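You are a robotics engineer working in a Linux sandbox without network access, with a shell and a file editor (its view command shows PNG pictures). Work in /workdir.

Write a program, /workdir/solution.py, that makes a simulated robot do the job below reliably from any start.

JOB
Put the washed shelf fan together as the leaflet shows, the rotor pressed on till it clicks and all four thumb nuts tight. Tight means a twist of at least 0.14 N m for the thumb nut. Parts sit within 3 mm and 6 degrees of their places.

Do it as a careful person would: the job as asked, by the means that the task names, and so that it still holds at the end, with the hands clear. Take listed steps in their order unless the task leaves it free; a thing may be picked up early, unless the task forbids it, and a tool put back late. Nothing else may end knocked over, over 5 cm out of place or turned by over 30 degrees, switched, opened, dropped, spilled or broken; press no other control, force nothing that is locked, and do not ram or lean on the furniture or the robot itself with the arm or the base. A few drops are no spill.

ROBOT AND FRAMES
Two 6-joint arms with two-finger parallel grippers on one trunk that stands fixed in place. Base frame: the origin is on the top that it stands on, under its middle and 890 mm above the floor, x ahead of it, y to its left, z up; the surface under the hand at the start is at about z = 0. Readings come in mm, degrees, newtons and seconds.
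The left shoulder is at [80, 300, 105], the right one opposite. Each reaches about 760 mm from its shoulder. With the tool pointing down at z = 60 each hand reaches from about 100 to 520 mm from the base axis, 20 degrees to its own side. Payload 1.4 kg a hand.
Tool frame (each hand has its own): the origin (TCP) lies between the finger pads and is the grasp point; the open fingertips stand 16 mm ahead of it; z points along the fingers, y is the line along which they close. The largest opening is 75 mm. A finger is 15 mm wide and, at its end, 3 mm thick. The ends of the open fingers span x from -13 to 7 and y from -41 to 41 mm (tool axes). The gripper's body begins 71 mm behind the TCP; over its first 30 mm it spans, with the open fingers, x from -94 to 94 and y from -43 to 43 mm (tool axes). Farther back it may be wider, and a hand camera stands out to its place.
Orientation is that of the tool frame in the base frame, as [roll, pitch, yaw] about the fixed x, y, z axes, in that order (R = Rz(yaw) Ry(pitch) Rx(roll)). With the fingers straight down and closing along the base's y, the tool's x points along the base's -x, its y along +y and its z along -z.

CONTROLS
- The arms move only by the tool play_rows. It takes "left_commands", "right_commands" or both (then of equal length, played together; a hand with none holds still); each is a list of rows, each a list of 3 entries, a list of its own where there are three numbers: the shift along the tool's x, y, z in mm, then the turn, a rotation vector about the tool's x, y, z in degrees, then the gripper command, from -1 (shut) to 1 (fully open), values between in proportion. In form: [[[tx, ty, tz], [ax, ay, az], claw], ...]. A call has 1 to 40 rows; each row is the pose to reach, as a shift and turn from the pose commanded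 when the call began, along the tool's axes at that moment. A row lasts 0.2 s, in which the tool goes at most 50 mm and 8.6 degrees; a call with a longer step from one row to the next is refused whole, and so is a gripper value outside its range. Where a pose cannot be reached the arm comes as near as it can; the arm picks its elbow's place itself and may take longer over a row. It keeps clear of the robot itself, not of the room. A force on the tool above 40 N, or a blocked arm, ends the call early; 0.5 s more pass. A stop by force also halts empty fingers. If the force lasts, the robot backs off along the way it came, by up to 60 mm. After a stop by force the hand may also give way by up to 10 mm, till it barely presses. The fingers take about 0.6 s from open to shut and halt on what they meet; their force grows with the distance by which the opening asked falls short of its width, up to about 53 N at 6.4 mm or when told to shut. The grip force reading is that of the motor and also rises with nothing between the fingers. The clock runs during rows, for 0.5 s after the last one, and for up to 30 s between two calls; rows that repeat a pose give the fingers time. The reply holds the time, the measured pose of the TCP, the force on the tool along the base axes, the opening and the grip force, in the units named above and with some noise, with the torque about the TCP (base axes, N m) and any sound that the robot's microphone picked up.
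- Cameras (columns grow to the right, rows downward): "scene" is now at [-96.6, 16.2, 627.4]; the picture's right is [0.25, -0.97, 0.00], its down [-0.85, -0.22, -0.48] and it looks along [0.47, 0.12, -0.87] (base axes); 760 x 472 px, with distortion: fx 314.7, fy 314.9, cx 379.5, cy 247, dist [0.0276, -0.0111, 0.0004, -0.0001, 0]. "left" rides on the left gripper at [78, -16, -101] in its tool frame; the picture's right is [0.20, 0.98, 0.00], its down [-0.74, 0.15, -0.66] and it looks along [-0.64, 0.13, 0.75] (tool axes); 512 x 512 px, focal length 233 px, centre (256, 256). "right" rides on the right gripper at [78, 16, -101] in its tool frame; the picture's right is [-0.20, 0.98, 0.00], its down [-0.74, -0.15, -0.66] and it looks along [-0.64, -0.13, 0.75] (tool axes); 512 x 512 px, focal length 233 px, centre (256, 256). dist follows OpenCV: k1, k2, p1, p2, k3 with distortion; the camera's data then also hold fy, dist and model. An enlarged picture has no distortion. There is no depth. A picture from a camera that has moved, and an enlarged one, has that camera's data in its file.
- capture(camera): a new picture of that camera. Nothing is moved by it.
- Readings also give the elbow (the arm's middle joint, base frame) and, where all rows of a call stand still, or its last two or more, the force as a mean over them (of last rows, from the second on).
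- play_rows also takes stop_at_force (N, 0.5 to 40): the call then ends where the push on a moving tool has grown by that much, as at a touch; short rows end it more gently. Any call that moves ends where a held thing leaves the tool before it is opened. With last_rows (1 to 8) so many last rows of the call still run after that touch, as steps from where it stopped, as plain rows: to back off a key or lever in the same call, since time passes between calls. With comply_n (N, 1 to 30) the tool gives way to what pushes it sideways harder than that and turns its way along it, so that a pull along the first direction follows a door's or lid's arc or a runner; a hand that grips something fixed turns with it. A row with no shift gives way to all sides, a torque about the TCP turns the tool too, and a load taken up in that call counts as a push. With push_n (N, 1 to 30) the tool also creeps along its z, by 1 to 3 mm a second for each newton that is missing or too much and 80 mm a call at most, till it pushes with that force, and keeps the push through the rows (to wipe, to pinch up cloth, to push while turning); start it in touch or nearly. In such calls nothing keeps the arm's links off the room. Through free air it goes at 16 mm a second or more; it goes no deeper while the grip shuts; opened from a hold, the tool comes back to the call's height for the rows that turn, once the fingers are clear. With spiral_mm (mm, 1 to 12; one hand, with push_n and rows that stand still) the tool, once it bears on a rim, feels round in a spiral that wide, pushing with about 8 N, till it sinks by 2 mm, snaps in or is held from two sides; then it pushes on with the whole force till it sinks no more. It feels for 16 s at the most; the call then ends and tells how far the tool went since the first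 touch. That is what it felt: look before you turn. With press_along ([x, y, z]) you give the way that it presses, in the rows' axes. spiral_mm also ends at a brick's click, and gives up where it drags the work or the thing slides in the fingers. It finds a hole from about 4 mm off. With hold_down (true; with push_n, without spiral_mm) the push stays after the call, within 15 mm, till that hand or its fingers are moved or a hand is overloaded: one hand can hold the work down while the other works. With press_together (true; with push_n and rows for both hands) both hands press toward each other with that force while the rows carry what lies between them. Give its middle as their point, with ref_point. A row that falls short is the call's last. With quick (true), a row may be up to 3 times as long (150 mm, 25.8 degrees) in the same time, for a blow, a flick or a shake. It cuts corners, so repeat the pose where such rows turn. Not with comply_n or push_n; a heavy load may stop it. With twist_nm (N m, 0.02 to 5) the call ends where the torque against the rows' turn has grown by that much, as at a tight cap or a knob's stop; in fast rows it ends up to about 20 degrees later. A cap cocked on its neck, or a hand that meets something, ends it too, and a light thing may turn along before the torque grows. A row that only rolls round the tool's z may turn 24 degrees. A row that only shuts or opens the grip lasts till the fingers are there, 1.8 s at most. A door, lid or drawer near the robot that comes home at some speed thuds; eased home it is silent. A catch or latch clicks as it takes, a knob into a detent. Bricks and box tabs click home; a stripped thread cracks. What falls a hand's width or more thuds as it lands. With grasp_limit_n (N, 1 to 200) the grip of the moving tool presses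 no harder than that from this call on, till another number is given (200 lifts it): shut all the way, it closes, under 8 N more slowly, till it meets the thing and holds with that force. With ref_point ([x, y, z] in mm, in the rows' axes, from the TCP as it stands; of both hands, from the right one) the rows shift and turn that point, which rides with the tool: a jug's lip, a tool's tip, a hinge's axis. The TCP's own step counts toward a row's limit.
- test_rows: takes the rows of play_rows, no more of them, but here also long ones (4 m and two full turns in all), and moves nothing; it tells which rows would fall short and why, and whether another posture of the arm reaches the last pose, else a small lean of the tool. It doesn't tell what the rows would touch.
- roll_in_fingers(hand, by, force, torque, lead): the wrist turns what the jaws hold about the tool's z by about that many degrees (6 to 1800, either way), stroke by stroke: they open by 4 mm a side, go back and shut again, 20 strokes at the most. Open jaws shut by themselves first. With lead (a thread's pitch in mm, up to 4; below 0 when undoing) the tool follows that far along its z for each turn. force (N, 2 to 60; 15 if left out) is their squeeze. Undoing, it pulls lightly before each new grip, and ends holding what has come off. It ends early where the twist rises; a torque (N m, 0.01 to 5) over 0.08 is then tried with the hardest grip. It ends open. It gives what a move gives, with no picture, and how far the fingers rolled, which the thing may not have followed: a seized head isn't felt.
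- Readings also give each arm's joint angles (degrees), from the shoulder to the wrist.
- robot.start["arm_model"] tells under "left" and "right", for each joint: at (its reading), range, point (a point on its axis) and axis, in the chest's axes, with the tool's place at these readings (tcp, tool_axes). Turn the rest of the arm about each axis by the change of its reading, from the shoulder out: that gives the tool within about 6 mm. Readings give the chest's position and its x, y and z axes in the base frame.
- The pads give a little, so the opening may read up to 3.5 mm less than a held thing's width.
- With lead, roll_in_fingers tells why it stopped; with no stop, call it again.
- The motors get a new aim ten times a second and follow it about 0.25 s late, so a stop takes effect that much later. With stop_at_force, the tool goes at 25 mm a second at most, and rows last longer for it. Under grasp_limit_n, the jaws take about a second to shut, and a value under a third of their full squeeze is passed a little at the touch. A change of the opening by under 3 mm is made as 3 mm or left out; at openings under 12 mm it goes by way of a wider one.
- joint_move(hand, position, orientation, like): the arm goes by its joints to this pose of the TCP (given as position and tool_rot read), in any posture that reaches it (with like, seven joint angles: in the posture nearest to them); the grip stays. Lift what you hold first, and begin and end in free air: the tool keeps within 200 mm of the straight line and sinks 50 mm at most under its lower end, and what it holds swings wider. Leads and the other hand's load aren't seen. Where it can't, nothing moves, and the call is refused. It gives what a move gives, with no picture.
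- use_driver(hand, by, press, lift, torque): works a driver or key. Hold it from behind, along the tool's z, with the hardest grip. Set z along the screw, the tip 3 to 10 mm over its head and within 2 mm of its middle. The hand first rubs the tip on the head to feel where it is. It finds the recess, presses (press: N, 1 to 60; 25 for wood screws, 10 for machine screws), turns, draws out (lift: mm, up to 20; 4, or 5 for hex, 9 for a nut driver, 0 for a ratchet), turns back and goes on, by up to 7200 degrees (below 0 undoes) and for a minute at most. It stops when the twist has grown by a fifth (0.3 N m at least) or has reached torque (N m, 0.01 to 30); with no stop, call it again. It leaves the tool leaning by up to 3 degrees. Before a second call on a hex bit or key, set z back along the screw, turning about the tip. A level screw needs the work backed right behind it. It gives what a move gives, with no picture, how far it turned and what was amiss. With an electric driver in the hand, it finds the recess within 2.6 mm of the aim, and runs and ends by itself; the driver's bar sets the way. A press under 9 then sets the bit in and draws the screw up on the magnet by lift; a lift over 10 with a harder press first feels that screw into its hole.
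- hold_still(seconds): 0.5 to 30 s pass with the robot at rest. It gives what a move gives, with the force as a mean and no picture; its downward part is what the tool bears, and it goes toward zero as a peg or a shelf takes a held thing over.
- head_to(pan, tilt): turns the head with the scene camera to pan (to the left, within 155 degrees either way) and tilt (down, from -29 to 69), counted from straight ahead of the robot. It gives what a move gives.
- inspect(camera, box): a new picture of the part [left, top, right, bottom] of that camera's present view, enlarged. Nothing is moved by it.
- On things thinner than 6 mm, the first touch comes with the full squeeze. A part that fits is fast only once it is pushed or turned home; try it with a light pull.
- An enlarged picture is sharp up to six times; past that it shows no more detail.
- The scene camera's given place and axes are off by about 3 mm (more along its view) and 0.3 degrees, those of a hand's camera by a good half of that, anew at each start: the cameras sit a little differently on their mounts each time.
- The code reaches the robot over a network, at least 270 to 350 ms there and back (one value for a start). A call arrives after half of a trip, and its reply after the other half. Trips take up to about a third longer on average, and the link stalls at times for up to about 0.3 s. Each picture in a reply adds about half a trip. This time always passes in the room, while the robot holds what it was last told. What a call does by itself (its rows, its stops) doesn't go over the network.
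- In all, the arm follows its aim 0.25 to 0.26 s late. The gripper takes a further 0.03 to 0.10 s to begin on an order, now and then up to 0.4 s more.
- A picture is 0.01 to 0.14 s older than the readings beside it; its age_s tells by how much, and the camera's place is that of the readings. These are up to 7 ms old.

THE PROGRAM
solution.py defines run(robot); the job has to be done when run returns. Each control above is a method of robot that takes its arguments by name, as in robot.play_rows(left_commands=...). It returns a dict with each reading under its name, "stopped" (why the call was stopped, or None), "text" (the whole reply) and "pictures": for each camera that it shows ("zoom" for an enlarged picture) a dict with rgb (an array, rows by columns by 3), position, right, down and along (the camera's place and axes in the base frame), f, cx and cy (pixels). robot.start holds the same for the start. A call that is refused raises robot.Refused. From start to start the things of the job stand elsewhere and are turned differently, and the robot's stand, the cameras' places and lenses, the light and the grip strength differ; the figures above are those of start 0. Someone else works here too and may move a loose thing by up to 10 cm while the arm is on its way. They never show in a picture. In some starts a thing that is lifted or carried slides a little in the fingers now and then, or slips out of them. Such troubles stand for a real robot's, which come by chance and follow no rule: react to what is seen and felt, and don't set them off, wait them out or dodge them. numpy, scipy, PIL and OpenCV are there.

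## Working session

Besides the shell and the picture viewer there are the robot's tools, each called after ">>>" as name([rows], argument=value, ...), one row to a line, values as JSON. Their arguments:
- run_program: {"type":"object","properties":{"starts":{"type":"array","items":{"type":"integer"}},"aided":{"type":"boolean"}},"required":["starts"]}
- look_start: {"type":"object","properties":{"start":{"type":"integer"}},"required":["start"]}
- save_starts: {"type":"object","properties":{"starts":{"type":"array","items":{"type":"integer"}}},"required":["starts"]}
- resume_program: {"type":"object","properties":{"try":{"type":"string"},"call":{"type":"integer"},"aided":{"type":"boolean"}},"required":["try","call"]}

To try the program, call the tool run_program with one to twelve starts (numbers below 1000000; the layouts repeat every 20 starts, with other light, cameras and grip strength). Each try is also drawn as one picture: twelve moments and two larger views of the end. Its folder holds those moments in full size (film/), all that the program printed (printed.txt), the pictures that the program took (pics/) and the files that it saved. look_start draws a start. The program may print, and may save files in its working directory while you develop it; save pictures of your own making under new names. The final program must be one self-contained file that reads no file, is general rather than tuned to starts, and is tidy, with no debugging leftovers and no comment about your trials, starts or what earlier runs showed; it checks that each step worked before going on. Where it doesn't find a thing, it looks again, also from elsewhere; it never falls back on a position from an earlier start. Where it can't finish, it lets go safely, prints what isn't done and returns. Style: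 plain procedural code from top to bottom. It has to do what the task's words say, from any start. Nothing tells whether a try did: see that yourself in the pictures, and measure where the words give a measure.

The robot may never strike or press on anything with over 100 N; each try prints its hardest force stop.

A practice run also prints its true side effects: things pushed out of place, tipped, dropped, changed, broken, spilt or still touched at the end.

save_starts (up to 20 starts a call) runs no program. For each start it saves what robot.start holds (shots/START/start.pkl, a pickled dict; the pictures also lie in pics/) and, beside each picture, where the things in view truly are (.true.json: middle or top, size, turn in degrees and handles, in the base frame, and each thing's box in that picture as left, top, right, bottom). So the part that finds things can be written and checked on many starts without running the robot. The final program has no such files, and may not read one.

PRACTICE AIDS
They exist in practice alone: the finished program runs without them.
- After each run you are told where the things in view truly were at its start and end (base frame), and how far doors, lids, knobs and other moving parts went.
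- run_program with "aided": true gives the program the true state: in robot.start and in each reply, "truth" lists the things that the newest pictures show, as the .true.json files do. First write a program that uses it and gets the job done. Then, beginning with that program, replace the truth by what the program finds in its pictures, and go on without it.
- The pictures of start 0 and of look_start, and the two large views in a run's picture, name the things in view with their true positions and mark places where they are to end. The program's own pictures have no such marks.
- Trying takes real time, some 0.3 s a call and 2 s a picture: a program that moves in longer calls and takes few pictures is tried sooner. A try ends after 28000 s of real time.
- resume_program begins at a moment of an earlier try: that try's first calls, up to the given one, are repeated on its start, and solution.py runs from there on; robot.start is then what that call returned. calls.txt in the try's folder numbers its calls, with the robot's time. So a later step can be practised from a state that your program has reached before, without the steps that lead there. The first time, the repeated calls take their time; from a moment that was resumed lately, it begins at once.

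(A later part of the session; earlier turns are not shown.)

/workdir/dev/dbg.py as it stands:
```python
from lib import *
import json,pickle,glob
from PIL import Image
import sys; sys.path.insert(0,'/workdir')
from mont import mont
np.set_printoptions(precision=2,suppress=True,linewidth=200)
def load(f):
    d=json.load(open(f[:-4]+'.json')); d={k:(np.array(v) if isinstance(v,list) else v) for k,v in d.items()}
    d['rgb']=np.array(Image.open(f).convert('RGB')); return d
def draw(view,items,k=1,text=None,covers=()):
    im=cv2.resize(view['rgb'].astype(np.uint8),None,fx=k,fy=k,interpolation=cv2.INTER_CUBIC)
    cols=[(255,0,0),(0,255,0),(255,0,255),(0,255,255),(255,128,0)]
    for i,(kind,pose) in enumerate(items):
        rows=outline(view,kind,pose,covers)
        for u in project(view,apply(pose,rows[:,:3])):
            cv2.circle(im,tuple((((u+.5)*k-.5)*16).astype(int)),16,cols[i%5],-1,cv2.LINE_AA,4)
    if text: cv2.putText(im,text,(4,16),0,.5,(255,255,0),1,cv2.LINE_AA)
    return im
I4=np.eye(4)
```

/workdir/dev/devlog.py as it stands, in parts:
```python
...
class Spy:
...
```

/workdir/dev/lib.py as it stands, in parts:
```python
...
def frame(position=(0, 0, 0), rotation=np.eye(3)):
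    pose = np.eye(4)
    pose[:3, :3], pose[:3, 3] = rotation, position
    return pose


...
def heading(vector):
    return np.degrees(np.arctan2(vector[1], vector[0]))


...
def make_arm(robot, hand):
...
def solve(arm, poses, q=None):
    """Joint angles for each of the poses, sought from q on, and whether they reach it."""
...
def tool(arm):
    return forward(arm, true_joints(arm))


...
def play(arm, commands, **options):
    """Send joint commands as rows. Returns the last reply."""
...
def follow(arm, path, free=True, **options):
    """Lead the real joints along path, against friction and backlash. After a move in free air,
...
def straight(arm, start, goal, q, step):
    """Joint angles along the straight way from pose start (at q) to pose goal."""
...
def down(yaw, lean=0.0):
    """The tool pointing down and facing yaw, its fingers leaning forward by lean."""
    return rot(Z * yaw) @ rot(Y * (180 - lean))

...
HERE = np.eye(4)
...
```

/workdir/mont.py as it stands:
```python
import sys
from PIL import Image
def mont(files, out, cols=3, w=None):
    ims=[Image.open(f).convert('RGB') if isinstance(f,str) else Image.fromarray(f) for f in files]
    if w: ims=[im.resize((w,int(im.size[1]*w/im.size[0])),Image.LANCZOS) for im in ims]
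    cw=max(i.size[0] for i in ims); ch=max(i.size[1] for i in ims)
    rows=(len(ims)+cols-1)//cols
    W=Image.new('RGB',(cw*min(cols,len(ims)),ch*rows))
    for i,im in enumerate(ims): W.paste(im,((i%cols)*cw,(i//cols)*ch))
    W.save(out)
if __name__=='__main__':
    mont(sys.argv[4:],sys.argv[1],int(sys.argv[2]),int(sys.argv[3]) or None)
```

```bash
cd /workdir; python3 -c "
from mont import mont
import glob
f=sorted(glob.glob('runs/009*/fits/*.jpg'))
mont([f[i] for i in (13,14,15,16,18,19)],'pics/m.png',3,500)"; ls runs/004* runs/005* runs/006*; cat runs/006*/solution.py; sed -n 25,42p runs/009*/calls.txt
```

```text
runs/004_start0:
calls.txt
film
film.png
log.pkl
pics
printed.txt
solution.py

runs/005_start2:
calls.txt
film
film.png
log.pkl
pics
printed.txt
solution.py

runs/006_start0:
calls.txt
film
film.png
log.pkl
pics
printed.txt
solution.py
import sys; sys.path.insert(0,'/workdir/dev')
from lib import *
import pickle
def run(robot):
    np.set_printoptions(precision=2,suppress=True,linewidth=200)
    A={h:make_arm(robot,h) for h in('left','right')}
    log={}
    a=A['right']
    move(a,frame((300,-150,130),down(30,10)))
    rng=np.random.default_rng(0)
    for mode in('g1','g.6','dith'):
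        E=[]
        for k in range(10):
            goal=frame(np.array([300,-120,100])+rng.uniform(-6,6,3),down(30+rng.uniform(-2,2),5+rng.uniform(-2,2)))
            es=[]
            for it in range(3):
                if mode=='dith':
                    q=solve(a,goal,a.q)[0]
                    play(a,[q+FRICTION*s for s in(2,2,-1.8,-1.8,1.4,1.4,-1,-1,.6,.6,-.3,-.3,0)])
                else: move(a,goal,gain=1 if mode=='g1' else .6)
                e=untwist(inv(goal)@tool(a)); es.append([np.hypot(*e[:2]),abs(e[2]),np.linalg.norm(e[3:])])
            E.append(es)
        E=np.array(E); print(mode,'xy',E[:,:,0].T,'mean',E.mean(0).T,sep='\n')
    for h,p in(('right',(330,-190,90)),('left',(330,110,90))):
        a=A[h]
        move(a,frame(np.array(p)+[0,0,30],down(0,15))); move(a,frame(p,down(0,0)))
        for w in(75,55,35,15,0):
            grip(a,w); r=robot.hold_still(seconds=.5); take_reading(a,r)
            log[h,w]=(a.width,reading_pose(r,h),robot.inspect(camera=h,box=[146,170,366,390])['pictures']['zoom'])
        grip(a,75)
    a=A['left']; grip(a,30)
    move(a,frame((330,110,110),down(-25,0)))
    a=A['right']; move(a,frame((300,-120,150),down(30,20))); move(a,frame((300,-10,170),down(75,55)))
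    log['side']=robot.inspect(camera='right',box=[106,106,406,406])['pictures']['zoom']
    log['scene']=robot.inspect(camera='scene',box=[300,80,480,220])['pictures']['zoom']
    pickle.dump(log,open('log.pkl','wb'))
25 51.5 s play_rows
26 51.8 s inspect
27 54.0 s play_rows
28 57.2 s play_rows
29 59.6 s play_rows
30 62.0 s play_rows
31 64.4 s play_rows
32 64.7 s inspect
33 67.3 s play_rows
34 69.3 s play_rows
35 69.6 s inspect
36 74.6 s play_rows
37 74.9 s inspect
38 76.5 s play_rows
39 77.7 s play_rows
40 78.0 s inspect
41 79.9 s play_rows
42 81.5 s play_rows
```

View /workdir/pics/m.png

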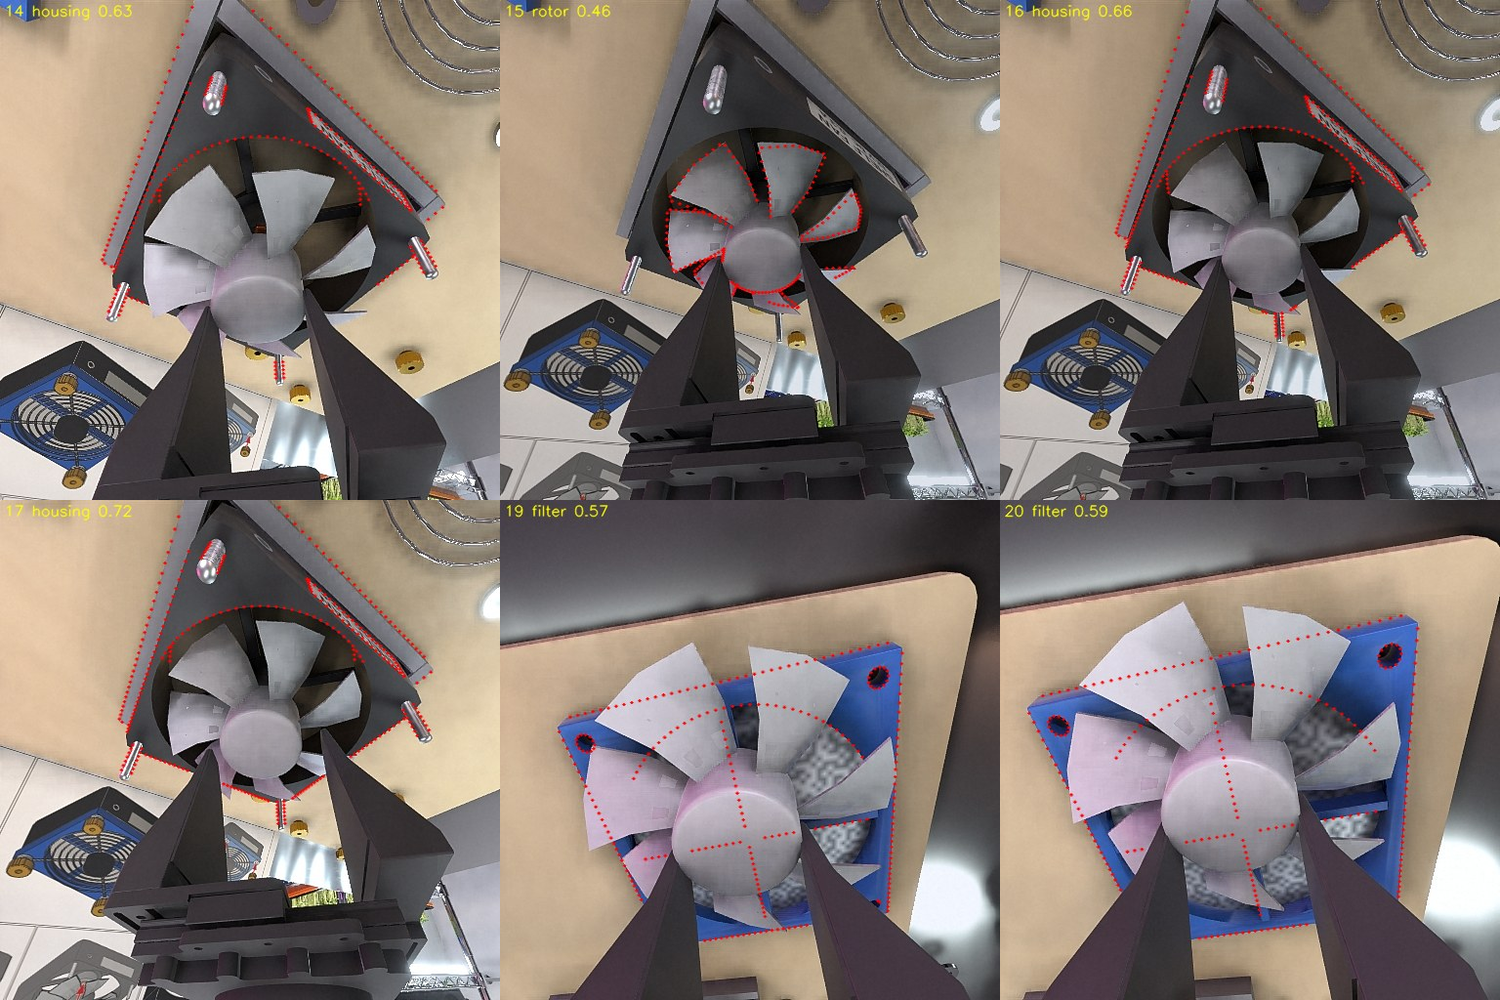

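```bash
cd /workdir; cat > solution.py <<'E'
import sys; sys.path.insert(0,'/workdir/dev')
import devlog
from lib import *
import lib, pickle
def run(robot):
    robot=devlog.Spy(robot)
    job=SimpleNamespace(arms=[make_arm(robot,h) for h in('left','right')],built=[('housing',HERE)],leaflet_y=-70,loose=[],covers=[])
    log=[]
    rng=np.random.default_rng(1)
    for a in job.arms[::-1]:
        sgn=1 if a.hand=='left' else -1
        def go(q,tag,n=2):
            r=play(a,[q]*n)
            log.append((a.hand,tag,a.q+a.lag,a.q.copy(),a.force,np.array(r[a.hand+'_wrist_torque']),r['stopped']))
        for P in ((330,sgn*60,110),(430,sgn*180,90)):
            goal=frame(P,down(heading(np.array(P)-a.points[0]),0))
            follow(a,straight(a,tool(a),goal,a.q,30),free=False)
            q=a.q+a.lag; go(q,'start')
            for k in range(28):
                q=q+rng.choice([-1,1],6)*rng.uniform(.1,1.2,6)-.15*(q-solve(a,goal,q)[0][0])
                go(q,'rand',2 if k%2 else 1)
                if k%7==3: go(q,'wait',5)
            for s in(1,-1):
                for k in range(8):
                    q=q+s*.22; go(q,'ramp',1)
        follow(a,straight(a,tool(a),frame((400,sgn*296,130),down(0,10)),a.q,30),free=False)
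    pickle.dump(log,open('log.pkl','wb'))
E
```

```text
(no output)
```

>>> run_program(starts=[0,3])

```text
start 0: the program ran to its end; ended at 237 s after 202 calls; force stops 0; side effects: none; picture: runs/010_start0/film.png
truly, at the start (base frame, mm): dust filter middle [212.0, -210.0, 18.0], turned -86.0 degrees; wire guard middle [143.0, -23.0, 19.0], turned 101.0 degrees; seven-vane rotor middle [167.0, 161.0, 27.0], turned 45.0 degrees; thumb nut middle [319.0, 150.0, 20.0], turned -132.0 degrees; thumb nut middle [443.0, 216.0, 20.0], turned -31.0 degrees; thumb nut middle [377.0, 29.0, 20.0], turned -171.0 degrees; thumb nut middle [417.0, 109.0, 20.0], turned -126.0 degrees; fan leaflet middle [547.0, -100.0, 133.0], turned -90.0 degrees; misting bottle trigger middle [219.0, 458.0, 184.0], turned to -0.0 degrees (shut 0.0, open 20.0); misting bottle middle [189.0, 463.0, 114.0], turned 170.0 degrees; fan housing middle [290.0, -30.0, 44.0], turned -90.0 degrees; fan work board middle [290.0, -30.0, 12.0], turned -90.0 degrees
truly, at the end (base frame, mm): dust filter middle [212.0, -210.0, 18.0], turned -86.0 degrees; wire guard middle [143.0, -23.0, 19.0], turned 101.0 degrees; seven-vane rotor middle [167.0, 161.0, 27.0], turned 45.0 degrees; thumb nut middle [319.0, 150.0, 20.0], turned -132.0 degrees; thumb nut middle [443.0, 216.0, 20.0], turned -31.0 degrees; thumb nut middle [377.0, 29.0, 20.0], turned -171.0 degrees; thumb nut middle [417.0, 109.0, 20.0], turned -126.0 degrees; fan leaflet middle [569.0, -104.0, 133.0], turned -86.0 degrees; misting bottle middle [189.0, 463.0, 114.0], turned 170.0 degrees; fan housing middle [290.0, -30.0, 44.0], turned -90.0 degrees; fan work board middle [290.0, -30.0, 12.0],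 turned -90.0 degrees
truly, parts that move: misting bottle trigger turns from 0 (shut) to 20 (open) degrees: -0 at the start, -0 to -0 on the way, -0 at the end

start 3: the program ran to its end; ended at 245 s after 202 calls; force stops 0; side effects: none; picture: runs/010_start3/film.png
truly, at the start (base frame, mm): dust filter middle [174.0, -146.0, 17.0], turned -93.0 degrees; wire guard middle [415.0, -150.0, 20.0], turned 95.0 degrees; seven-vane rotor middle [184.0, 78.0, 27.0], turned -84.0 degrees; thumb nut middle [444.0, 57.0, 20.0], turned 176.0 degrees; thumb nut middle [194.0, 198.0, 20.0], turned -169.0 degrees; thumb nut middle [352.0, 278.0, 20.0], turned 5.0 degrees; thumb nut middle [292.0, 303.0, 20.0], turned -85.0 degrees; fan housing middle [340.0, 70.0, 44.0], turned -90.0 degrees; fan work board middle [340.0, 70.0, 12.0], turned -90.0 degrees; misting bottle trigger middle [269.0, 558.0, 184.0], turned to -0.0 degrees (shut 0.0, open 20.0); misting bottle middle [239.0, 563.0, 114.0], turned 170.0 degrees; fan leaflet middle [597.0, 0.0, 133.0], turned -90.0 degrees
truly, at the end (base frame, mm): dust filter middle [174.0, -146.0, 17.0], turned -93.0 degrees; wire guard middle [415.0, -150.0, 20.0], turned 95.0 degrees; seven-vane rotor middle [184.0, 78.0, 27.0], turned -84.0 degrees; thumb nut middle [444.0, 57.0, 20.0], turned 176.0 degrees; thumb nut middle [194.0, 198.0, 20.0], turned -169.0 degrees; thumb nut middle [352.0, 278.0, 20.0], turned 5.0 degrees; thumb nut middle [292.0, 303.0, 20.0], turned -85.0 degrees; fan housing middle [341.0, 71.0, 44.0], turned -90.0 degrees; fan work board middle [340.0, 70.0, 12.0], turned -90.0 degrees; misting bottle middle [239.0, 563.0, 114.0], turned 170.0 degrees; fan leaflet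 middle [597.0, 0.0, 133.0], turned -90.0 degrees
truly, parts that move: misting bottle trigger turns from 0 (shut) to 20 (open) degrees: -0 at the start, -0 to -0 on the way, -0 at the end
```

```bash
cd /workdir; cat > dev/t8.py <<'E'
from dbg import *
for run in('010_start0','010_start3'):
    log=pickle.load(open(f'/workdir/runs/{run}/log.pkl','rb'))
    print(run,len(log))
    if run.endswith('0'):
      for i,(h,tag,c,q,F,T,st) in enumerate(log[:100]):
        if i and log[i-1][0]==h: print(i,tag,'dc',c-log[i-1][2],'dq',q-log[i-1][3],'lag',c-q,'F',F)
E
cd dev; python3 t8.py | cut -c1-220 | head -104
```

```text
010_start0 196
1 rand dc [-1.2   0.36  0.6   0.97 -0.59 -0.66] dq [-0.73  0.3   0.07  0.93 -0.29 -0.63] lag [-0.42  0.59  0.11  0.51 -0.23 -0.37] F [-0.7  0.5  1.5]
2 rand dc [-0.34 -1.1   0.38  0.41  0.29  0.68] dq [-0.38 -0.11  0.49  0.52  0.1   0.32] lag [-0.37 -0.41  0.    0.4  -0.03 -0.  ] F [1.8 2.  0.7]
3 rand dc [ 0.59 -0.6   1.07 -1.41 -0.89  0.73] dq [ 0.23 -0.36  0.93 -0.87 -0.72  0.53] lag [-0.01 -0.65  0.15 -0.13 -0.2   0.2 ] F [2.4 2.1 0.8]
4 rand dc [ 0.76 -0.11  0.52 -0.99 -0.64  1.04] dq [ 0.61 -0.06  0.52 -0.88 -0.62  1.01] lag [ 0.14 -0.7   0.14 -0.24 -0.22  0.23] F [2.3 1.2 1.6]
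5 wait dc [0. 0. 0. 0. 0. 0.] dq [ 0.01 -0.02  0.03 -0.01 -0.    0.01] lag [ 0.13 -0.68  0.11 -0.23 -0.22  0.23] F [2.5 1.6 0.6]
6 rand dc [-0.19 -0.67  0.69  0.86  0.62 -1.25] dq [-0.02 -0.32  0.49  0.65  0.31 -0.62] lag [-0.05 -1.03  0.31 -0.02  0.1  -0.41] F [1.8 1.8 0. ]
7 rand dc [0.27 1.24 0.4  0.95 0.45 0.94] dq [0.04 0.01 0.27 0.92 0.47 0.34] lag [0.18 0.2  0.45 0.01 0.08 0.2 ] F [-2.7 -2.4  0.1]
8 rand dc [-1.08 -1.01 -1.13 -0.56 -0.04  0.63] dq [-0.38 -0.03 -0.57 -0.21  0.08  0.72] lag [-0.52 -0.79 -0.11 -0.35 -0.04  0.11] F [2.7 3.5 0.2]
9 rand dc [-0.21  1.01 -1.33  1.08  0.34 -0.91] dq [-0.47  0.06 -1.5   0.84  0.04 -0.47] lag [-0.26  0.16  0.06 -0.1   0.27 -0.33] F [1.  2.1 0.1]
10 rand dc [ 0.03  0.89  0.97 -1.25  1.1   0.69] dq [-0.    0.21  0.98 -1.26  1.09  0.3 ] lag [-0.23  0.84  0.04 -0.09  0.28  0.06] F [-0.2  1.3  1.3]
11 rand dc [-0.86 -0.25  0.72  0.23  0.37 -0.69] dq [-0.9   0.1   1.16  0.04  0.29 -0.4 ] lag [-0.19  0.49 -0.39  0.1   0.37 -0.23] F [-2.7 -1.6 -1.1]
12 rand dc [ 0.18  0.34  0.17 -0.3   0.6  -0.66] dq [ 0.12  0.05 -0.04 -0.11  0.82 -0.38] lag [-0.14  0.78 -0.19 -0.1   0.15 -0.51] F [-1.9 -1.2  0.8]
13 wait dc [0. 0. 0. 0. 0. 0.] dq [-0.   -0.    0.02 -0.02 -0.    0.  ] lag [-0.14  0.78 -0.21 -0.08  0.15 -0.51] F [-0.7 -0.8  0.8]
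14 rand dc [-0.8   0.7   0.57  0.44 -0.98 -0.36] dq [-0.64  0.76  0.52  0.1  -0.87 -0.63] lag [-0.3   0.72 -0.16  0.26  0.03 -0.23] F [-0.2  1.   1.5]
15 rand dc [ 0.56  0.18 -1.45 -0.97 -0.38 -0.5 ] dq [ 0.24  0.38 -1.33 -0.46 -0.27 -0.46] lag [ 0.02  0.53 -0.28 -0.26 -0.08 -0.28] F [-2.8 -3.9  0.1]
16 rand dc [-0.45 -1.25 -1.19  0.54  0.51 -0.42] dq [-0.24 -0.03 -1.58  0.4   0.21 -0.45] lag [-0.19 -0.7   0.12 -0.12  0.23 -0.25] F [-0.3 -0.7 -1.9]
17 rand dc [-0.09 -0.48 -0.85 -1.21 -1.11 -0.82] dq [-0.17 -0.58 -0.68 -1.14 -0.64 -0.87] lag [-0.1  -0.61 -0.05 -0.19 -0.25 -0.19] F [2.5 2.7 0.8]
18 rand dc [ 1.23  0.68  0.2   0.78 -0.33  0.52] dq [ 0.89  0.04 -0.04  0.41 -0.19  0.39] lag [ 0.24  0.04  0.19  0.18 -0.38 -0.06] F [ 0.1 -0.8 -0.3]
19 rand dc [ 1.13  0.61 -0.28  1.19  0.6  -0.23] dq [ 1.14  0.09  0.02  1.09  0.13 -0.06] lag [ 0.24  0.56 -0.11  0.27  0.09 -0.23] F [-2.5 -1.8 -0.8]
20 rand dc [ 0.32  0.37  0.38 -1.18  0.5   1.4 ] dq [ 0.23  0.29 -0.05 -0.65  0.18  0.73] lag [ 0.34  0.64  0.32 -0.26  0.4   0.45] F [ 0.5 -0.8  0.7]
21 wait dc [0. 0. 0. 0. 0. 0.] dq [ 0.02 -0.    0.03 -0.02 -0.    0.02] lag [ 0.32  0.64  0.29 -0.24  0.4   0.43] F [1.7 0.1 0.5]
22 rand dc [-0.47  0.32  1.1   0.34  1.08  0.95] dq [0.03 0.46 0.99 0.17 1.26 1.23] lag [-0.18  0.5   0.41 -0.06  0.22  0.15] F [-1.5 -2.7  0.6]
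23 rand dc [ 0.56 -0.92 -0.08  0.61  0.9  -0.54] dq [ 0.08  0.    0.08  0.42  0.9  -0.12] lag [ 0.29 -0.42  0.25  0.13  0.22 -0.27] F [2.1 0.8 0.1]
24 rand dc [ 1.05 -0.01  0.25 -1.32 -0.02 -1.08] dq [ 1.16 -0.21  0.9  -1.24  0.05 -1.14] lag [ 0.19 -0.22 -0.4   0.05  0.15 -0.2 ] F [-2.2 -2.1 -1.3]
25 rand dc [-0.7   0.81 -0.35  0.67  0.11  0.74] dq [-0.32 -0.02 -0.22  0.46  0.08  0.48] lag [-0.19  0.61 -0.53  0.25  0.18  0.06] F [-1.3 -0.3  0. ]
26 rand dc [ 0.43 -1.22 -0.93 -1.07 -1.32  0.77] dq [ 0.27 -0.08 -0.96 -0.63 -0.71  0.67] lag [-0.04 -0.53 -0.5  -0.19 -0.43  0.16] F [-2.2 -2.4 -1.8]
27 rand dc [-0.34 -1.22 -0.72  1.09  0.46 -0.88] dq [-0.26 -1.05 -0.81  0.75  0.01 -0.46] lag [-0.11 -0.7  -0.41  0.15  0.02 -0.26] F [ 1.7  0.5 -0.7]
28 rand dc [ 0.62 -0.16  1.23 -0.3  -0.95  0.28] dq [ 0.47 -0.27  0.21  0.05 -0.7   0.07] lag [ 0.03 -0.59  0.61 -0.2  -0.23 -0.05] F [2.5 1.8 0.8]
29 wait dc [0. 0. 0. 0. 0. 0.] dq [-0.   -0.04  0.08 -0.04 -0.   -0.  ] lag [ 0.03 -0.55  0.52 -0.15 -0.23 -0.05] F [2.8 1.6 1.4]
30 rand dc [-0.05  0.43  0.21 -0.67 -0.74 -1.17] dq [-0.02 -0.01  0.55 -0.55 -0.8  -0.72] lag [ 0.   -0.1   0.18 -0.27 -0.17 -0.5 ] F [2.2 1.2 0.4]
31 rand dc [-1.22  1.21 -0.26  0.35 -0.53  0.36] dq [-0.66  0.26 -0.07  0.22 -0.2   0.14] lag [-0.56  0.85 -0.02 -0.14 -0.5  -0.27] F [-1.8 -0.6 -0.1]
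32 rand dc [ 0.41  0.1  -1.01 -0.75  0.81 -0.03] dq [ 0.04  0.51 -1.11 -0.3   0.29 -0.06] lag [-0.19  0.45  0.08 -0.59  0.02 -0.24] F [-4.9 -3.2 -1.1]
33 ramp dc [0.22 0.22 0.22 0.22 0.22 0.22] dq [ 0.12  0.35 -0.17  0.12  0.    0.02] lag [-0.09  0.32  0.47 -0.49  0.24 -0.05] F [-0.5 -0.1 -0.1]
34 ramp dc [0.22 0.22 0.22 0.22 0.22 0.22] dq [ 0.01 -0.05  0.62 -0.17  0.    0.01] lag [ 0.12  0.58  0.07 -0.1   0.45  0.16] F [1.1 0.  1.5]
35 ramp dc [0.22 0.22 0.22 0.22 0.22 0.22] dq [ 0.2   0.07  0.66 -0.03  0.4   0.2 ] lag [ 0.14  0.74 -0.37  0.15  0.27  0.18] F [1.8 0.8 0.3]
36 ramp dc [0.22 0.22 0.22 0.22 0.22 0.22] dq [ 0.32  0.17 -0.15  0.48  0.3   0.32] lag [ 0.04  0.78  0.   -0.11  0.19  0.08] F [-2.2 -3.1 -0.4]
37 ramp dc [0.22 0.22 0.22 0.22 0.22 0.22] dq [ 0.11  0.5  -0.07  0.37  0.1   0.01] lag [ 0.15  0.5   0.29 -0.25  0.32  0.29] F [-2.1 -2.1 -1. ]
38 ramp dc [0.22 0.22 0.22 0.22 0.22 0.22] dq [ 0.24  0.05  0.52 -0.26  0.39  0.34] lag [ 0.13  0.67 -0.01  0.22  0.15  0.17] F [1.1 0.5 2. ]
39 ramp dc [0.22 0.22 0.22 0.22 0.22 0.22] dq [ 0.19  0.37 -0.03  0.47  0.18  0.19] lag [ 0.15  0.53  0.23 -0.03  0.19  0.2 ] F [-1.1 -1.7 -0.7]
40 ramp dc [0.22 0.22 0.22 0.22 0.22 0.22] dq [ 0.15  0.05  0.47 -0.02  0.18  0.15] lag [ 0.22  0.7  -0.02  0.21  0.22  0.27] F [1.3 0.2 1.3]
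41 ramp dc [-0.22 -0.22 -0.22 -0.22 -0.22 -0.22] dq [-0.04  0.04  0.01 -0.15 -0.1  -0.04] lag [ 0.04  0.44 -0.25  0.14  0.1   0.09] F [-0.8 -1.8  0. ]
42 ramp dc [-0.22 -0.22 -0.22 -0.22 -0.22 -0.22] dq [-0.13  0.05 -0.33  0.18  0.   -0.03] lag [-0.05  0.17 -0.14 -0.26 -0.13 -0.1 ] F [-2.2 -2.5 -1.7]
43 ramp dc [-0.22 -0.22 -0.22 -0.22 -0.22 -0.22] dq [-0.11 -0.18  0.19 -0.61 -0.19 -0.01] lag [-0.15  0.13 -0.55  0.13 -0.15 -0.31] F [1.2 1.3 0.7]
44 ramp dc [-0.22 -0.22 -0.22 -0.22 -0.22 -0.22] dq [-0.05  0.14 -0.37  0.13  0.   -0.05] lag [-0.33 -0.22 -0.4  -0.22 -0.38 -0.49] F [-1.7 -1.9 -1. ]
45 ramp dc [-0.22 -0.22 -0.22 -0.22 -0.22 -0.22] dq [-0.25 -0.11 -0.39 -0.31 -0.38 -0.25] lag [-0.3  -0.33 -0.23 -0.13 -0.21 -0.46] F [-0.6  0.   0. ]
46 ramp dc [-0.22 -0.22 -0.22 -0.22 -0.22 -0.22] dq [-0.27 -0.03 -0.03 -0.44 -0.19 -0.17] lag [-0.25 -0.52 -0.42  0.09 -0.24 -0.51] F [-2.8 -2.1 -1.6]
47 ramp dc [-0.22 -0.22 -0.22 -0.22 -0.22 -0.22] dq [-0.19 -0.   -0.14 -0.16 -0.19 -0.49] lag [-0.29 -0.73 -0.5   0.03 -0.27 -0.24] F [-1.6  0.  -1.5]
48 ramp dc [-0.22 -0.22 -0.22 -0.22 -0.22 -0.22] dq [-0.24 -0.25 -0.55 -0.2  -0.3  -0.34] lag [-0.26 -0.71 -0.16  0.01 -0.19 -0.12] F [1.2 1.9 0. ]
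49 start dc [-24.5    6.97  -6.77   1.15  -0.79   1.  ] dq [-24.25   5.71  -7.12   1.31  -1.     0.75] lag [-0.52  0.55  0.18 -0.15  0.02  0.13] F [-5.2 -1.1 -0.1]
50 rand dc [-0.47 -0.2   0.23  0.3  -0.51 -0.65] dq [-0.5  -0.   -0.02  0.12 -0.4  -0.1 ] lag [-0.5   0.35  0.43  0.02 -0.09 -0.42] F [-0.8 -0.1  0.6]
51 rand dc [ 1.13  0.12 -0.2  -1.25  1.05 -0.42] dq [ 0.52  0.12 -0.07 -0.65  0.9  -0.28] lag [ 0.11  0.35  0.3  -0.58  0.06 -0.56] F [-0.9 -1.3  0.3]
52 rand dc [ 1.02 -0.63 -0.16 -1.02 -0.82 -0.11] dq [ 0.91 -0.1  -0.33 -0.86 -0.72 -0.39] lag [ 0.22 -0.18  0.48 -0.74 -0.05 -0.28] F [3.6 1.3 1.7]
53 rand dc [-0.99 -0.75  0.19 -0.73  1.05 -0.97] dq [-0.33  0.09 -0.18 -0.12  0.67 -0.83] lag [-0.45 -1.02  0.84 -1.35  0.33 -0.43] F [-0.2  1.  -0.1]
54 wait dc [0. 0. 0. 0. 0. 0.] dq [-0.01 -0.13  0.17 -0.14 -0.   -0.01] lag [-0.43 -0.9   0.67 -1.2   0.34 -0.41] F [0.5 0.5 0.7]
55 rand dc [-0.18  0.31  1.19  1.17  1.07 -0.2 ] dq [-0.26 -0.11  1.09  0.18  1.13 -0.16] lag [-0.35 -0.48  0.77 -0.21  0.28 -0.46] F [1.8 2.5 0.5]
56 rand dc [ 0.38  0.8  -0.86 -0.46  0.33 -0.42] dq [ 0.16  0.16 -0.31 -0.06  0.29 -0.34] lag [-0.13  0.16  0.22 -0.61  0.32 -0.55] F [-2.4 -0.5 -0.5]
57 rand dc [-0.24  0.5  -0.74 -0.53  0.09  0.91] dq [-0.06  0.15 -0.24 -0.31  0.2   0.34] lag [-0.31  0.5  -0.28 -0.82  0.22  0.03] F [-4.9 -1.2 -1.4]
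58 rand dc [ 0.13  0.06 -0.24  0.59 -1.48  0.34] dq [-0.12  0.27 -0.63  0.3  -1.09  0.48] lag [-0.07  0.29  0.11 -0.53 -0.17 -0.11] F [-6.3 -3.  -1.7]
59 rand dc [-0.21 -0.29 -0.06 -0.15 -0.81  1.17] dq [-0.09  0.04 -0.19 -0.24 -0.58  0.71] lag [-0.19 -0.03  0.23 -0.45 -0.4   0.35] F [-2.3  0.3 -0.8]
60 rand dc [-0.95 -0.31 -0.85 -0.74 -0.25  0.8 ] dq [-0.78 -0.02 -0.19 -0.6  -0.66  0.92] lag [-0.36 -0.32 -0.43 -0.6   0.02  0.23] F [-0.9  1.5 -0.4]
61 rand dc [-0.56 -0.65  0.96  0.05 -0.87 -0.52] dq [-0.6  -0.28  0.37 -0.3  -0.7  -0.1 ] lag [-0.32 -0.7   0.16 -0.26 -0.15 -0.18] F [ 4.3  1.3 -0.4]
62 wait dc [0. 0. 0. 0. 0. 0.] dq [-0.01 -0.04  0.06 -0.02 -0.   -0.01] lag [-0.31 -0.66  0.1  -0.23 -0.15 -0.17] F [3.1 1.5 0.8]
63 rand dc [ 0.49  0.71 -0.39  1.16  0.86 -0.17] dq [ 0.13 -0.1   0.36  0.44  0.29 -0.17] lag [ 0.04  0.15 -0.65  0.49  0.42 -0.17] F [2.  1.  0.3]
64 rand dc [ 1.12  1.09  1.01 -0.08 -0.5   0.58] dq [0.93 0.23 0.24 0.41 0.   0.33] lag [ 0.23  1.    0.11 -0.01 -0.08  0.08] F [-1.4 -0.3  1.2]
65 rand dc [-0.37  0.3   0.72 -0.36 -0.07  1.07] dq [-0.16  0.16  1.49 -0.56 -0.01  0.74] lag [ 0.02  1.14 -0.65  0.19 -0.15  0.4 ] F [-2.4 -0.2 -0.3]
66 rand dc [-1.13  0.76  1.1   0.58  0.8  -0.78] dq [-0.87  0.62  0.14  0.65  0.38 -0.37] lag [-0.24  1.28  0.3   0.12  0.27 -0.01] F [-4.1 -1.2  1.4]
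67 rand dc [-0.44  0.45  0.28 -1.01  0.6  -0.57] dq [-0.33  0.62  0.19 -0.29  1.   -0.43] lag [-0.36  1.11  0.39 -0.59 -0.13 -0.14] F [-2.6  0.5  2.7]
68 rand dc [-0.17  0.72 -1.44 -0.48 -0.44 -0.93] dq [-0.14  1.49 -1.48  0.08 -0.18 -0.54] lag [-0.38  0.34  0.43 -1.16 -0.39 -0.54] F [-8.2 -2.4 -0.4]
69 rand dc [ 0.81 -1.01  1.1   0.11  0.8   0.23] dq [ 0.37 -0.05  0.7  -0.35  0.6   0.07] lag [ 0.06 -0.62  0.83 -0.7  -0.19 -0.38] F [2.3 0.  1.7]
70 wait dc [0. 0. 0. 0. 0. 0.] dq [ 0.   -0.03  0.07 -0.04 -0.    0.  ] lag [ 0.06 -0.59  0.76 -0.66 -0.19 -0.38] F [2.  0.2 1.2]
71 rand dc [ 1.05 -1.43 -0.08 -0.47  0.49  0.61] dq [ 0.97 -0.9   0.43 -0.94 -0.    0.07] lag [ 0.14 -1.13  0.25 -0.19  0.3   0.16] F [ 2.   0.  -0.5]
72 rand dc [ 0.38  0.37 -0.91  0.18 -0.57  0.52] dq [ 0.39 -0.11 -0.53 -0.06 -0.3   0.29] lag [ 0.12 -0.64 -0.14  0.05  0.03  0.39] F [-0.3  0.  -0.6]
73 rand dc [-0.78 -1.27 -0.4   0.64 -0.61  0.13] dq [-0.37 -0.68 -0.47  0.55 -0.39  0.53] lag [-0.29 -1.24 -0.07  0.14 -0.19  0.  ] F [4.7 2.1 0.1]
74 rand dc [ 0.94  0.69  0.54  1.44  1.05 -0.48] dq [ 0.5  -0.11  0.36  1.26  0.78 -0.4 ] lag [ 0.16 -0.44  0.11  0.33  0.08 -0.07] F [-2.1 -1.4  0.1]
75 rand dc [-1.02 -0.57 -0.6   0.82 -1.26 -0.17] dq [-0.4  -0.12 -0.39  1.11 -0.8  -0.1 ] lag [-0.46 -0.89 -0.11  0.05 -0.38 -0.14] F [-1.8  0.1 -1.2]
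76 rand dc [ 0.48 -1.2   0.37  0.88 -1.12 -0.98] dq [ 0.15 -1.31  0.37  0.64 -1.28 -0.85] lag [-0.12 -0.78 -0.11  0.28 -0.22 -0.26] F [ 3.7  1.9 -0.2]
77 rand dc [0.39 0.93 0.91 0.94 1.31 1.2 ] dq [ 0.2  -0.03  1.19  0.43  0.87  0.8 ] lag [ 0.07  0.18 -0.39  0.79  0.22  0.14] F [4.1 1.6 1.2]
78 wait dc [0. 0. 0. 0. 0. 0.] dq [ 0.02  0.09 -0.04  0.15 -0.    0.02] lag [ 0.05  0.08 -0.35  0.64  0.22  0.12] F [ 2.8 -0.2  1.1]
79 rand dc [ 1.02 -0.56 -0.6  -0.4   0.43 -1.03] dq [ 0.94 -0.03 -0.25 -0.02  0.33 -0.66] lag [ 0.12 -0.45 -0.7   0.26  0.32 -0.25] F [-1.2 -0.7 -1.4]
80 rand dc [-0.9  -0.42  0.95 -0.55  0.67 -0.87] dq [-0.48 -0.2   0.6  -0.52  0.64 -0.98] lag [-0.3  -0.67 -0.35  0.23  0.35 -0.15] F [ 0.2  0.5 -0.2]
81 rand dc [-1.05  0.99  0.3  -0.01  0.13 -0.71] dq [-0.95  0.07  0.55 -0.12  0.23 -0.35] lag [-0.4   0.25 -0.59  0.34  0.25 -0.51] F [2.5 1.  1.2]
82 ramp dc [0.22 0.22 0.22 0.22 0.22 0.22] dq [0.04 0.04 0.2  0.05 0.21 0.04] lag [-0.22  0.43 -0.58  0.51  0.26 -0.33] F [1.  0.1 0.8]
83 ramp dc [0.22 0.22 0.22 0.22 0.22 0.22] dq [ 0.11 -0.12  0.22  0.1   0.11  0.01] lag [-0.11  0.77 -0.58  0.64  0.38 -0.12] F [2.1 1.4 0.3]
84 ramp dc [0.22 0.22 0.22 0.22 0.22 0.22] dq [ 0.18  0.11  0.1   0.18  0.31 -0.02] lag [-0.08  0.87 -0.45  0.67  0.29  0.12] F [ 1.3 -0.1  0.8]
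85 ramp dc [0.22 0.22 0.22 0.22 0.22 0.22] dq [0.01 0.14 0.15 0.41 0.11 0.11] lag [ 0.13  0.96 -0.38  0.48  0.4   0.22] F [-0.1 -0.5  0.6]
86 ramp dc [0.22 0.22 0.22 0.22 0.22 0.22] dq [0.17 0.34 0.08 0.58 0.11 0.18] lag [ 0.18  0.83 -0.25  0.13  0.51  0.27] F [-4.6 -2.4 -1.3]
87 ramp dc [0.22 0.22 0.22 0.22 0.22 0.22] dq [0.33 0.23 0.27 0.2  0.48 0.33] lag [ 0.07  0.82 -0.3   0.15  0.25  0.16] F [-1.7 -1.2  0.6]
88 ramp dc [0.22 0.22 0.22 0.22 0.22 0.22] dq [0.28 0.01 0.31 0.09 0.27 0.28] lag [ 0.01  1.03 -0.38  0.28  0.19  0.1 ] F [-2.5 -1.7  0.3]
89 ramp dc [0.22 0.22 0.22 0.22 0.22 0.22] dq [0.03 0.43 0.02 0.35 0.01 0.03] lag [ 0.2   0.82 -0.19  0.15  0.41  0.29] F [-2.1 -1.5  0.3]
90 ramp dc [-0.22 -0.22 -0.22 -0.22 -0.22 -0.22] dq [-0.06  0.13 -0.08 -0.14 -0.01  0.04] lag [ 0.04  0.47 -0.33  0.08  0.2   0.03] F [ 0.  -1.2  0.9]
91 ramp dc [-0.22 -0.22 -0.22 -0.22 -0.22 -0.22] dq [-0.05 -0.03 -0.1  -0.07  0.   -0.05] lag [-0.13  0.28 -0.44 -0.07 -0.03 -0.14] F [0.8 0.5 0. ]
92 ramp dc [-0.22 -0.22 -0.22 -0.22 -0.22 -0.22] dq [-0.22 -0.01  0.   -0.4  -0.29 -0.12] lag [-0.13  0.07 -0.66  0.1   0.04 -0.24] F [-2.5 -1.1  0.4]
93 ramp dc [-0.22 -0.22 -0.22 -0.22 -0.22 -0.22] dq [-0.09  0.   -0.03 -0.07 -0.09 -0.09] lag [-0.27 -0.15 -0.85 -0.05 -0.09 -0.38] F [ 0.6  0.4 -0.5]
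94 ramp dc [-0.22 -0.22 -0.22 -0.22 -0.22 -0.22] dq [-0.13  0.07 -0.37 -0.2  -0.09 -0.13] lag [-0.36 -0.44 -0.7  -0.06 -0.21 -0.47] F [-4.1 -1.2 -1.8]
95 ramp dc [-0.22 -0.22 -0.22 -0.22 -0.22 -0.22] dq [-0.23 -0.21 -0.01 -0.38 -0.08 -0.33] lag [-0.35 -0.45 -0.91  0.1  -0.35 -0.36] F [-3.1 -1.2 -2. ]
96 ramp dc [-0.22 -0.22 -0.22 -0.22 -0.22 -0.22] dq [-0.13 -0.02 -1.2   0.12 -0.12 -0.13] lag [-0.44 -0.64  0.07 -0.24 -0.46 -0.44] F [ 2.2  1.3 -0.5]
97 ramp dc [-0.22 -0.22 -0.22 -0.22 -0.22 -0.22] dq [-0.43 -0.11  0.1  -0.18 -0.67 -0.43] lag [-0.23 -0.76 -0.24 -0.29 -0.01 -0.24] F [-0.2 -0.3 -1.8]
99 rand dc [-0.97 -0.58  0.23 -0.55  0.42 -0.85] dq [-0.71 -0.06  0.01 -0.45  0.5  -1.11] lag [-0.68  0.19 -0.35  0.14  0.3  -0.64] F [ 1.3 -1.2  0.3]
010_start3 196
```

```bash
cd /workdir; cat > solution.py <<'E'
import sys; sys.path.insert(0,'/workdir/dev')
import devlog
from lib import *
import lib, pickle
def run(robot):
    robot=devlog.Spy(robot)
    a=make_arm(robot,'right')
    log=[]
    def go(qs,tag,**k):
        r=play(a,qs,**k)
        log.append((a.hand,tag,a.q+a.lag,a.q.copy(),a.force,np.array(r[a.hand+'_wrist_torque']),r['stopped']))
    P=(280,-200,130)
    goal=frame(P,down(heading(np.array(P)-a.points[0]),0))
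    follow(a,straight(a,tool(a),goal,a.q,30),free=False)
    A=a.q+a.lag; go([A],'start')
    d=np.ones(6)*1.5
    for k in range(6): go([A+d],'B'); go([A],'A')
    for k in range(5): go([A+d]*5,'B5'); go([A]*5,'A5')
    for k in range(5): go(list(np.linspace(A,A+d,9)[1:]),'Bs'); go(list(np.linspace(A+d,A,9)[1:]),'As')
    for k in range(5): go(list(np.linspace(A,A+d,3)[1:]),'Bf',stop_at_force=30); go(list(np.linspace(A+d,A,3)[1:]),'Af',stop_at_force=30)
    q=A.copy()
    for k in range(14): q=q-.05; go([q],'tiny')
    for k in range(10): q=q-.01; go([q],'tiny2')
    for k in range(6): q=q-.15; go([q],'mid')
    pickle.dump(log,open('log.pkl','wb'))
E
cat > dev/t8.py <<'E'
from dbg import *
log=pickle.load(open(glob.glob(f'/workdir/runs/{sys.argv[1]}*/log.pkl')[0],'rb'))
for i,(h,tag,c,q,F,T,st) in enumerate(log):
    if i: print(i,tag,'dq',q-log[i-1][3],'lag',c-q,'F',F)
E
```

```text
(no output)
```

>>> run_program(starts=[0], aided=true)

```text
start 0: the program ran to its end; ended at 101 s after 74 calls; force stops 0; side effects: none; picture: runs/011_start0/film.png
truly, at the start (base frame, mm): dust filter middle [212.0, -210.0, 18.0], turned -86.0 degrees; wire guard middle [143.0, -23.0, 19.0], turned 101.0 degrees; seven-vane rotor middle [167.0, 161.0, 27.0], turned 45.0 degrees; thumb nut middle [319.0, 150.0, 20.0], turned -132.0 degrees; thumb nut middle [443.0, 216.0, 20.0], turned -31.0 degrees; thumb nut middle [377.0, 29.0, 20.0], turned -171.0 degrees; thumb nut middle [417.0, 109.0, 20.0], turned -126.0 degrees; fan leaflet middle [547.0, -100.0, 133.0], turned -90.0 degrees; misting bottle trigger middle [219.0, 458.0, 184.0], turned to -0.0 degrees (shut 0.0, open 20.0); misting bottle middle [189.0, 463.0, 114.0], turned 170.0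 degrees; fan housing middle [290.0, -30.0, 44.0], turned -90.0 degrees; fan work board middle [290.0, -30.0, 12.0], turned -90.0 degrees
truly, at the end (base frame, mm): dust filter middle [212.0, -210.0, 18.0], turned -86.0 degrees; wire guard middle [143.0, -23.0, 19.0], turned 101.0 degrees; seven-vane rotor middle [167.0, 161.0, 27.0], turned 45.0 degrees; thumb nut middle [319.0, 150.0, 20.0], turned -132.0 degrees; thumb nut middle [443.0, 216.0, 20.0], turned -31.0 degrees; thumb nut middle [377.0, 29.0, 20.0], turned -171.0 degrees; thumb nut middle [417.0, 109.0, 20.0], turned -126.0 degrees; fan housing middle [290.0, -30.0, 44.0], turned -90.0 degrees; fan work board middle [290.0, -30.0, 12.0], turned -90.0 degrees; misting bottle trigger middle [219.0, 458.0, 184.0], turned to -0.0 degrees (shut 0.0, open 20.0); fan leaflet middle [547.0, -100.0, 133.0], turned -90.0 degrees; misting bottle middle [189.0, 463.0, 114.0], turned 170.0 degrees
truly, parts that move: misting bottle trigger turns from 0 (shut) to 20 (open) degrees: -0 at the start, -0 to -0 on the way, -0 at the end
```

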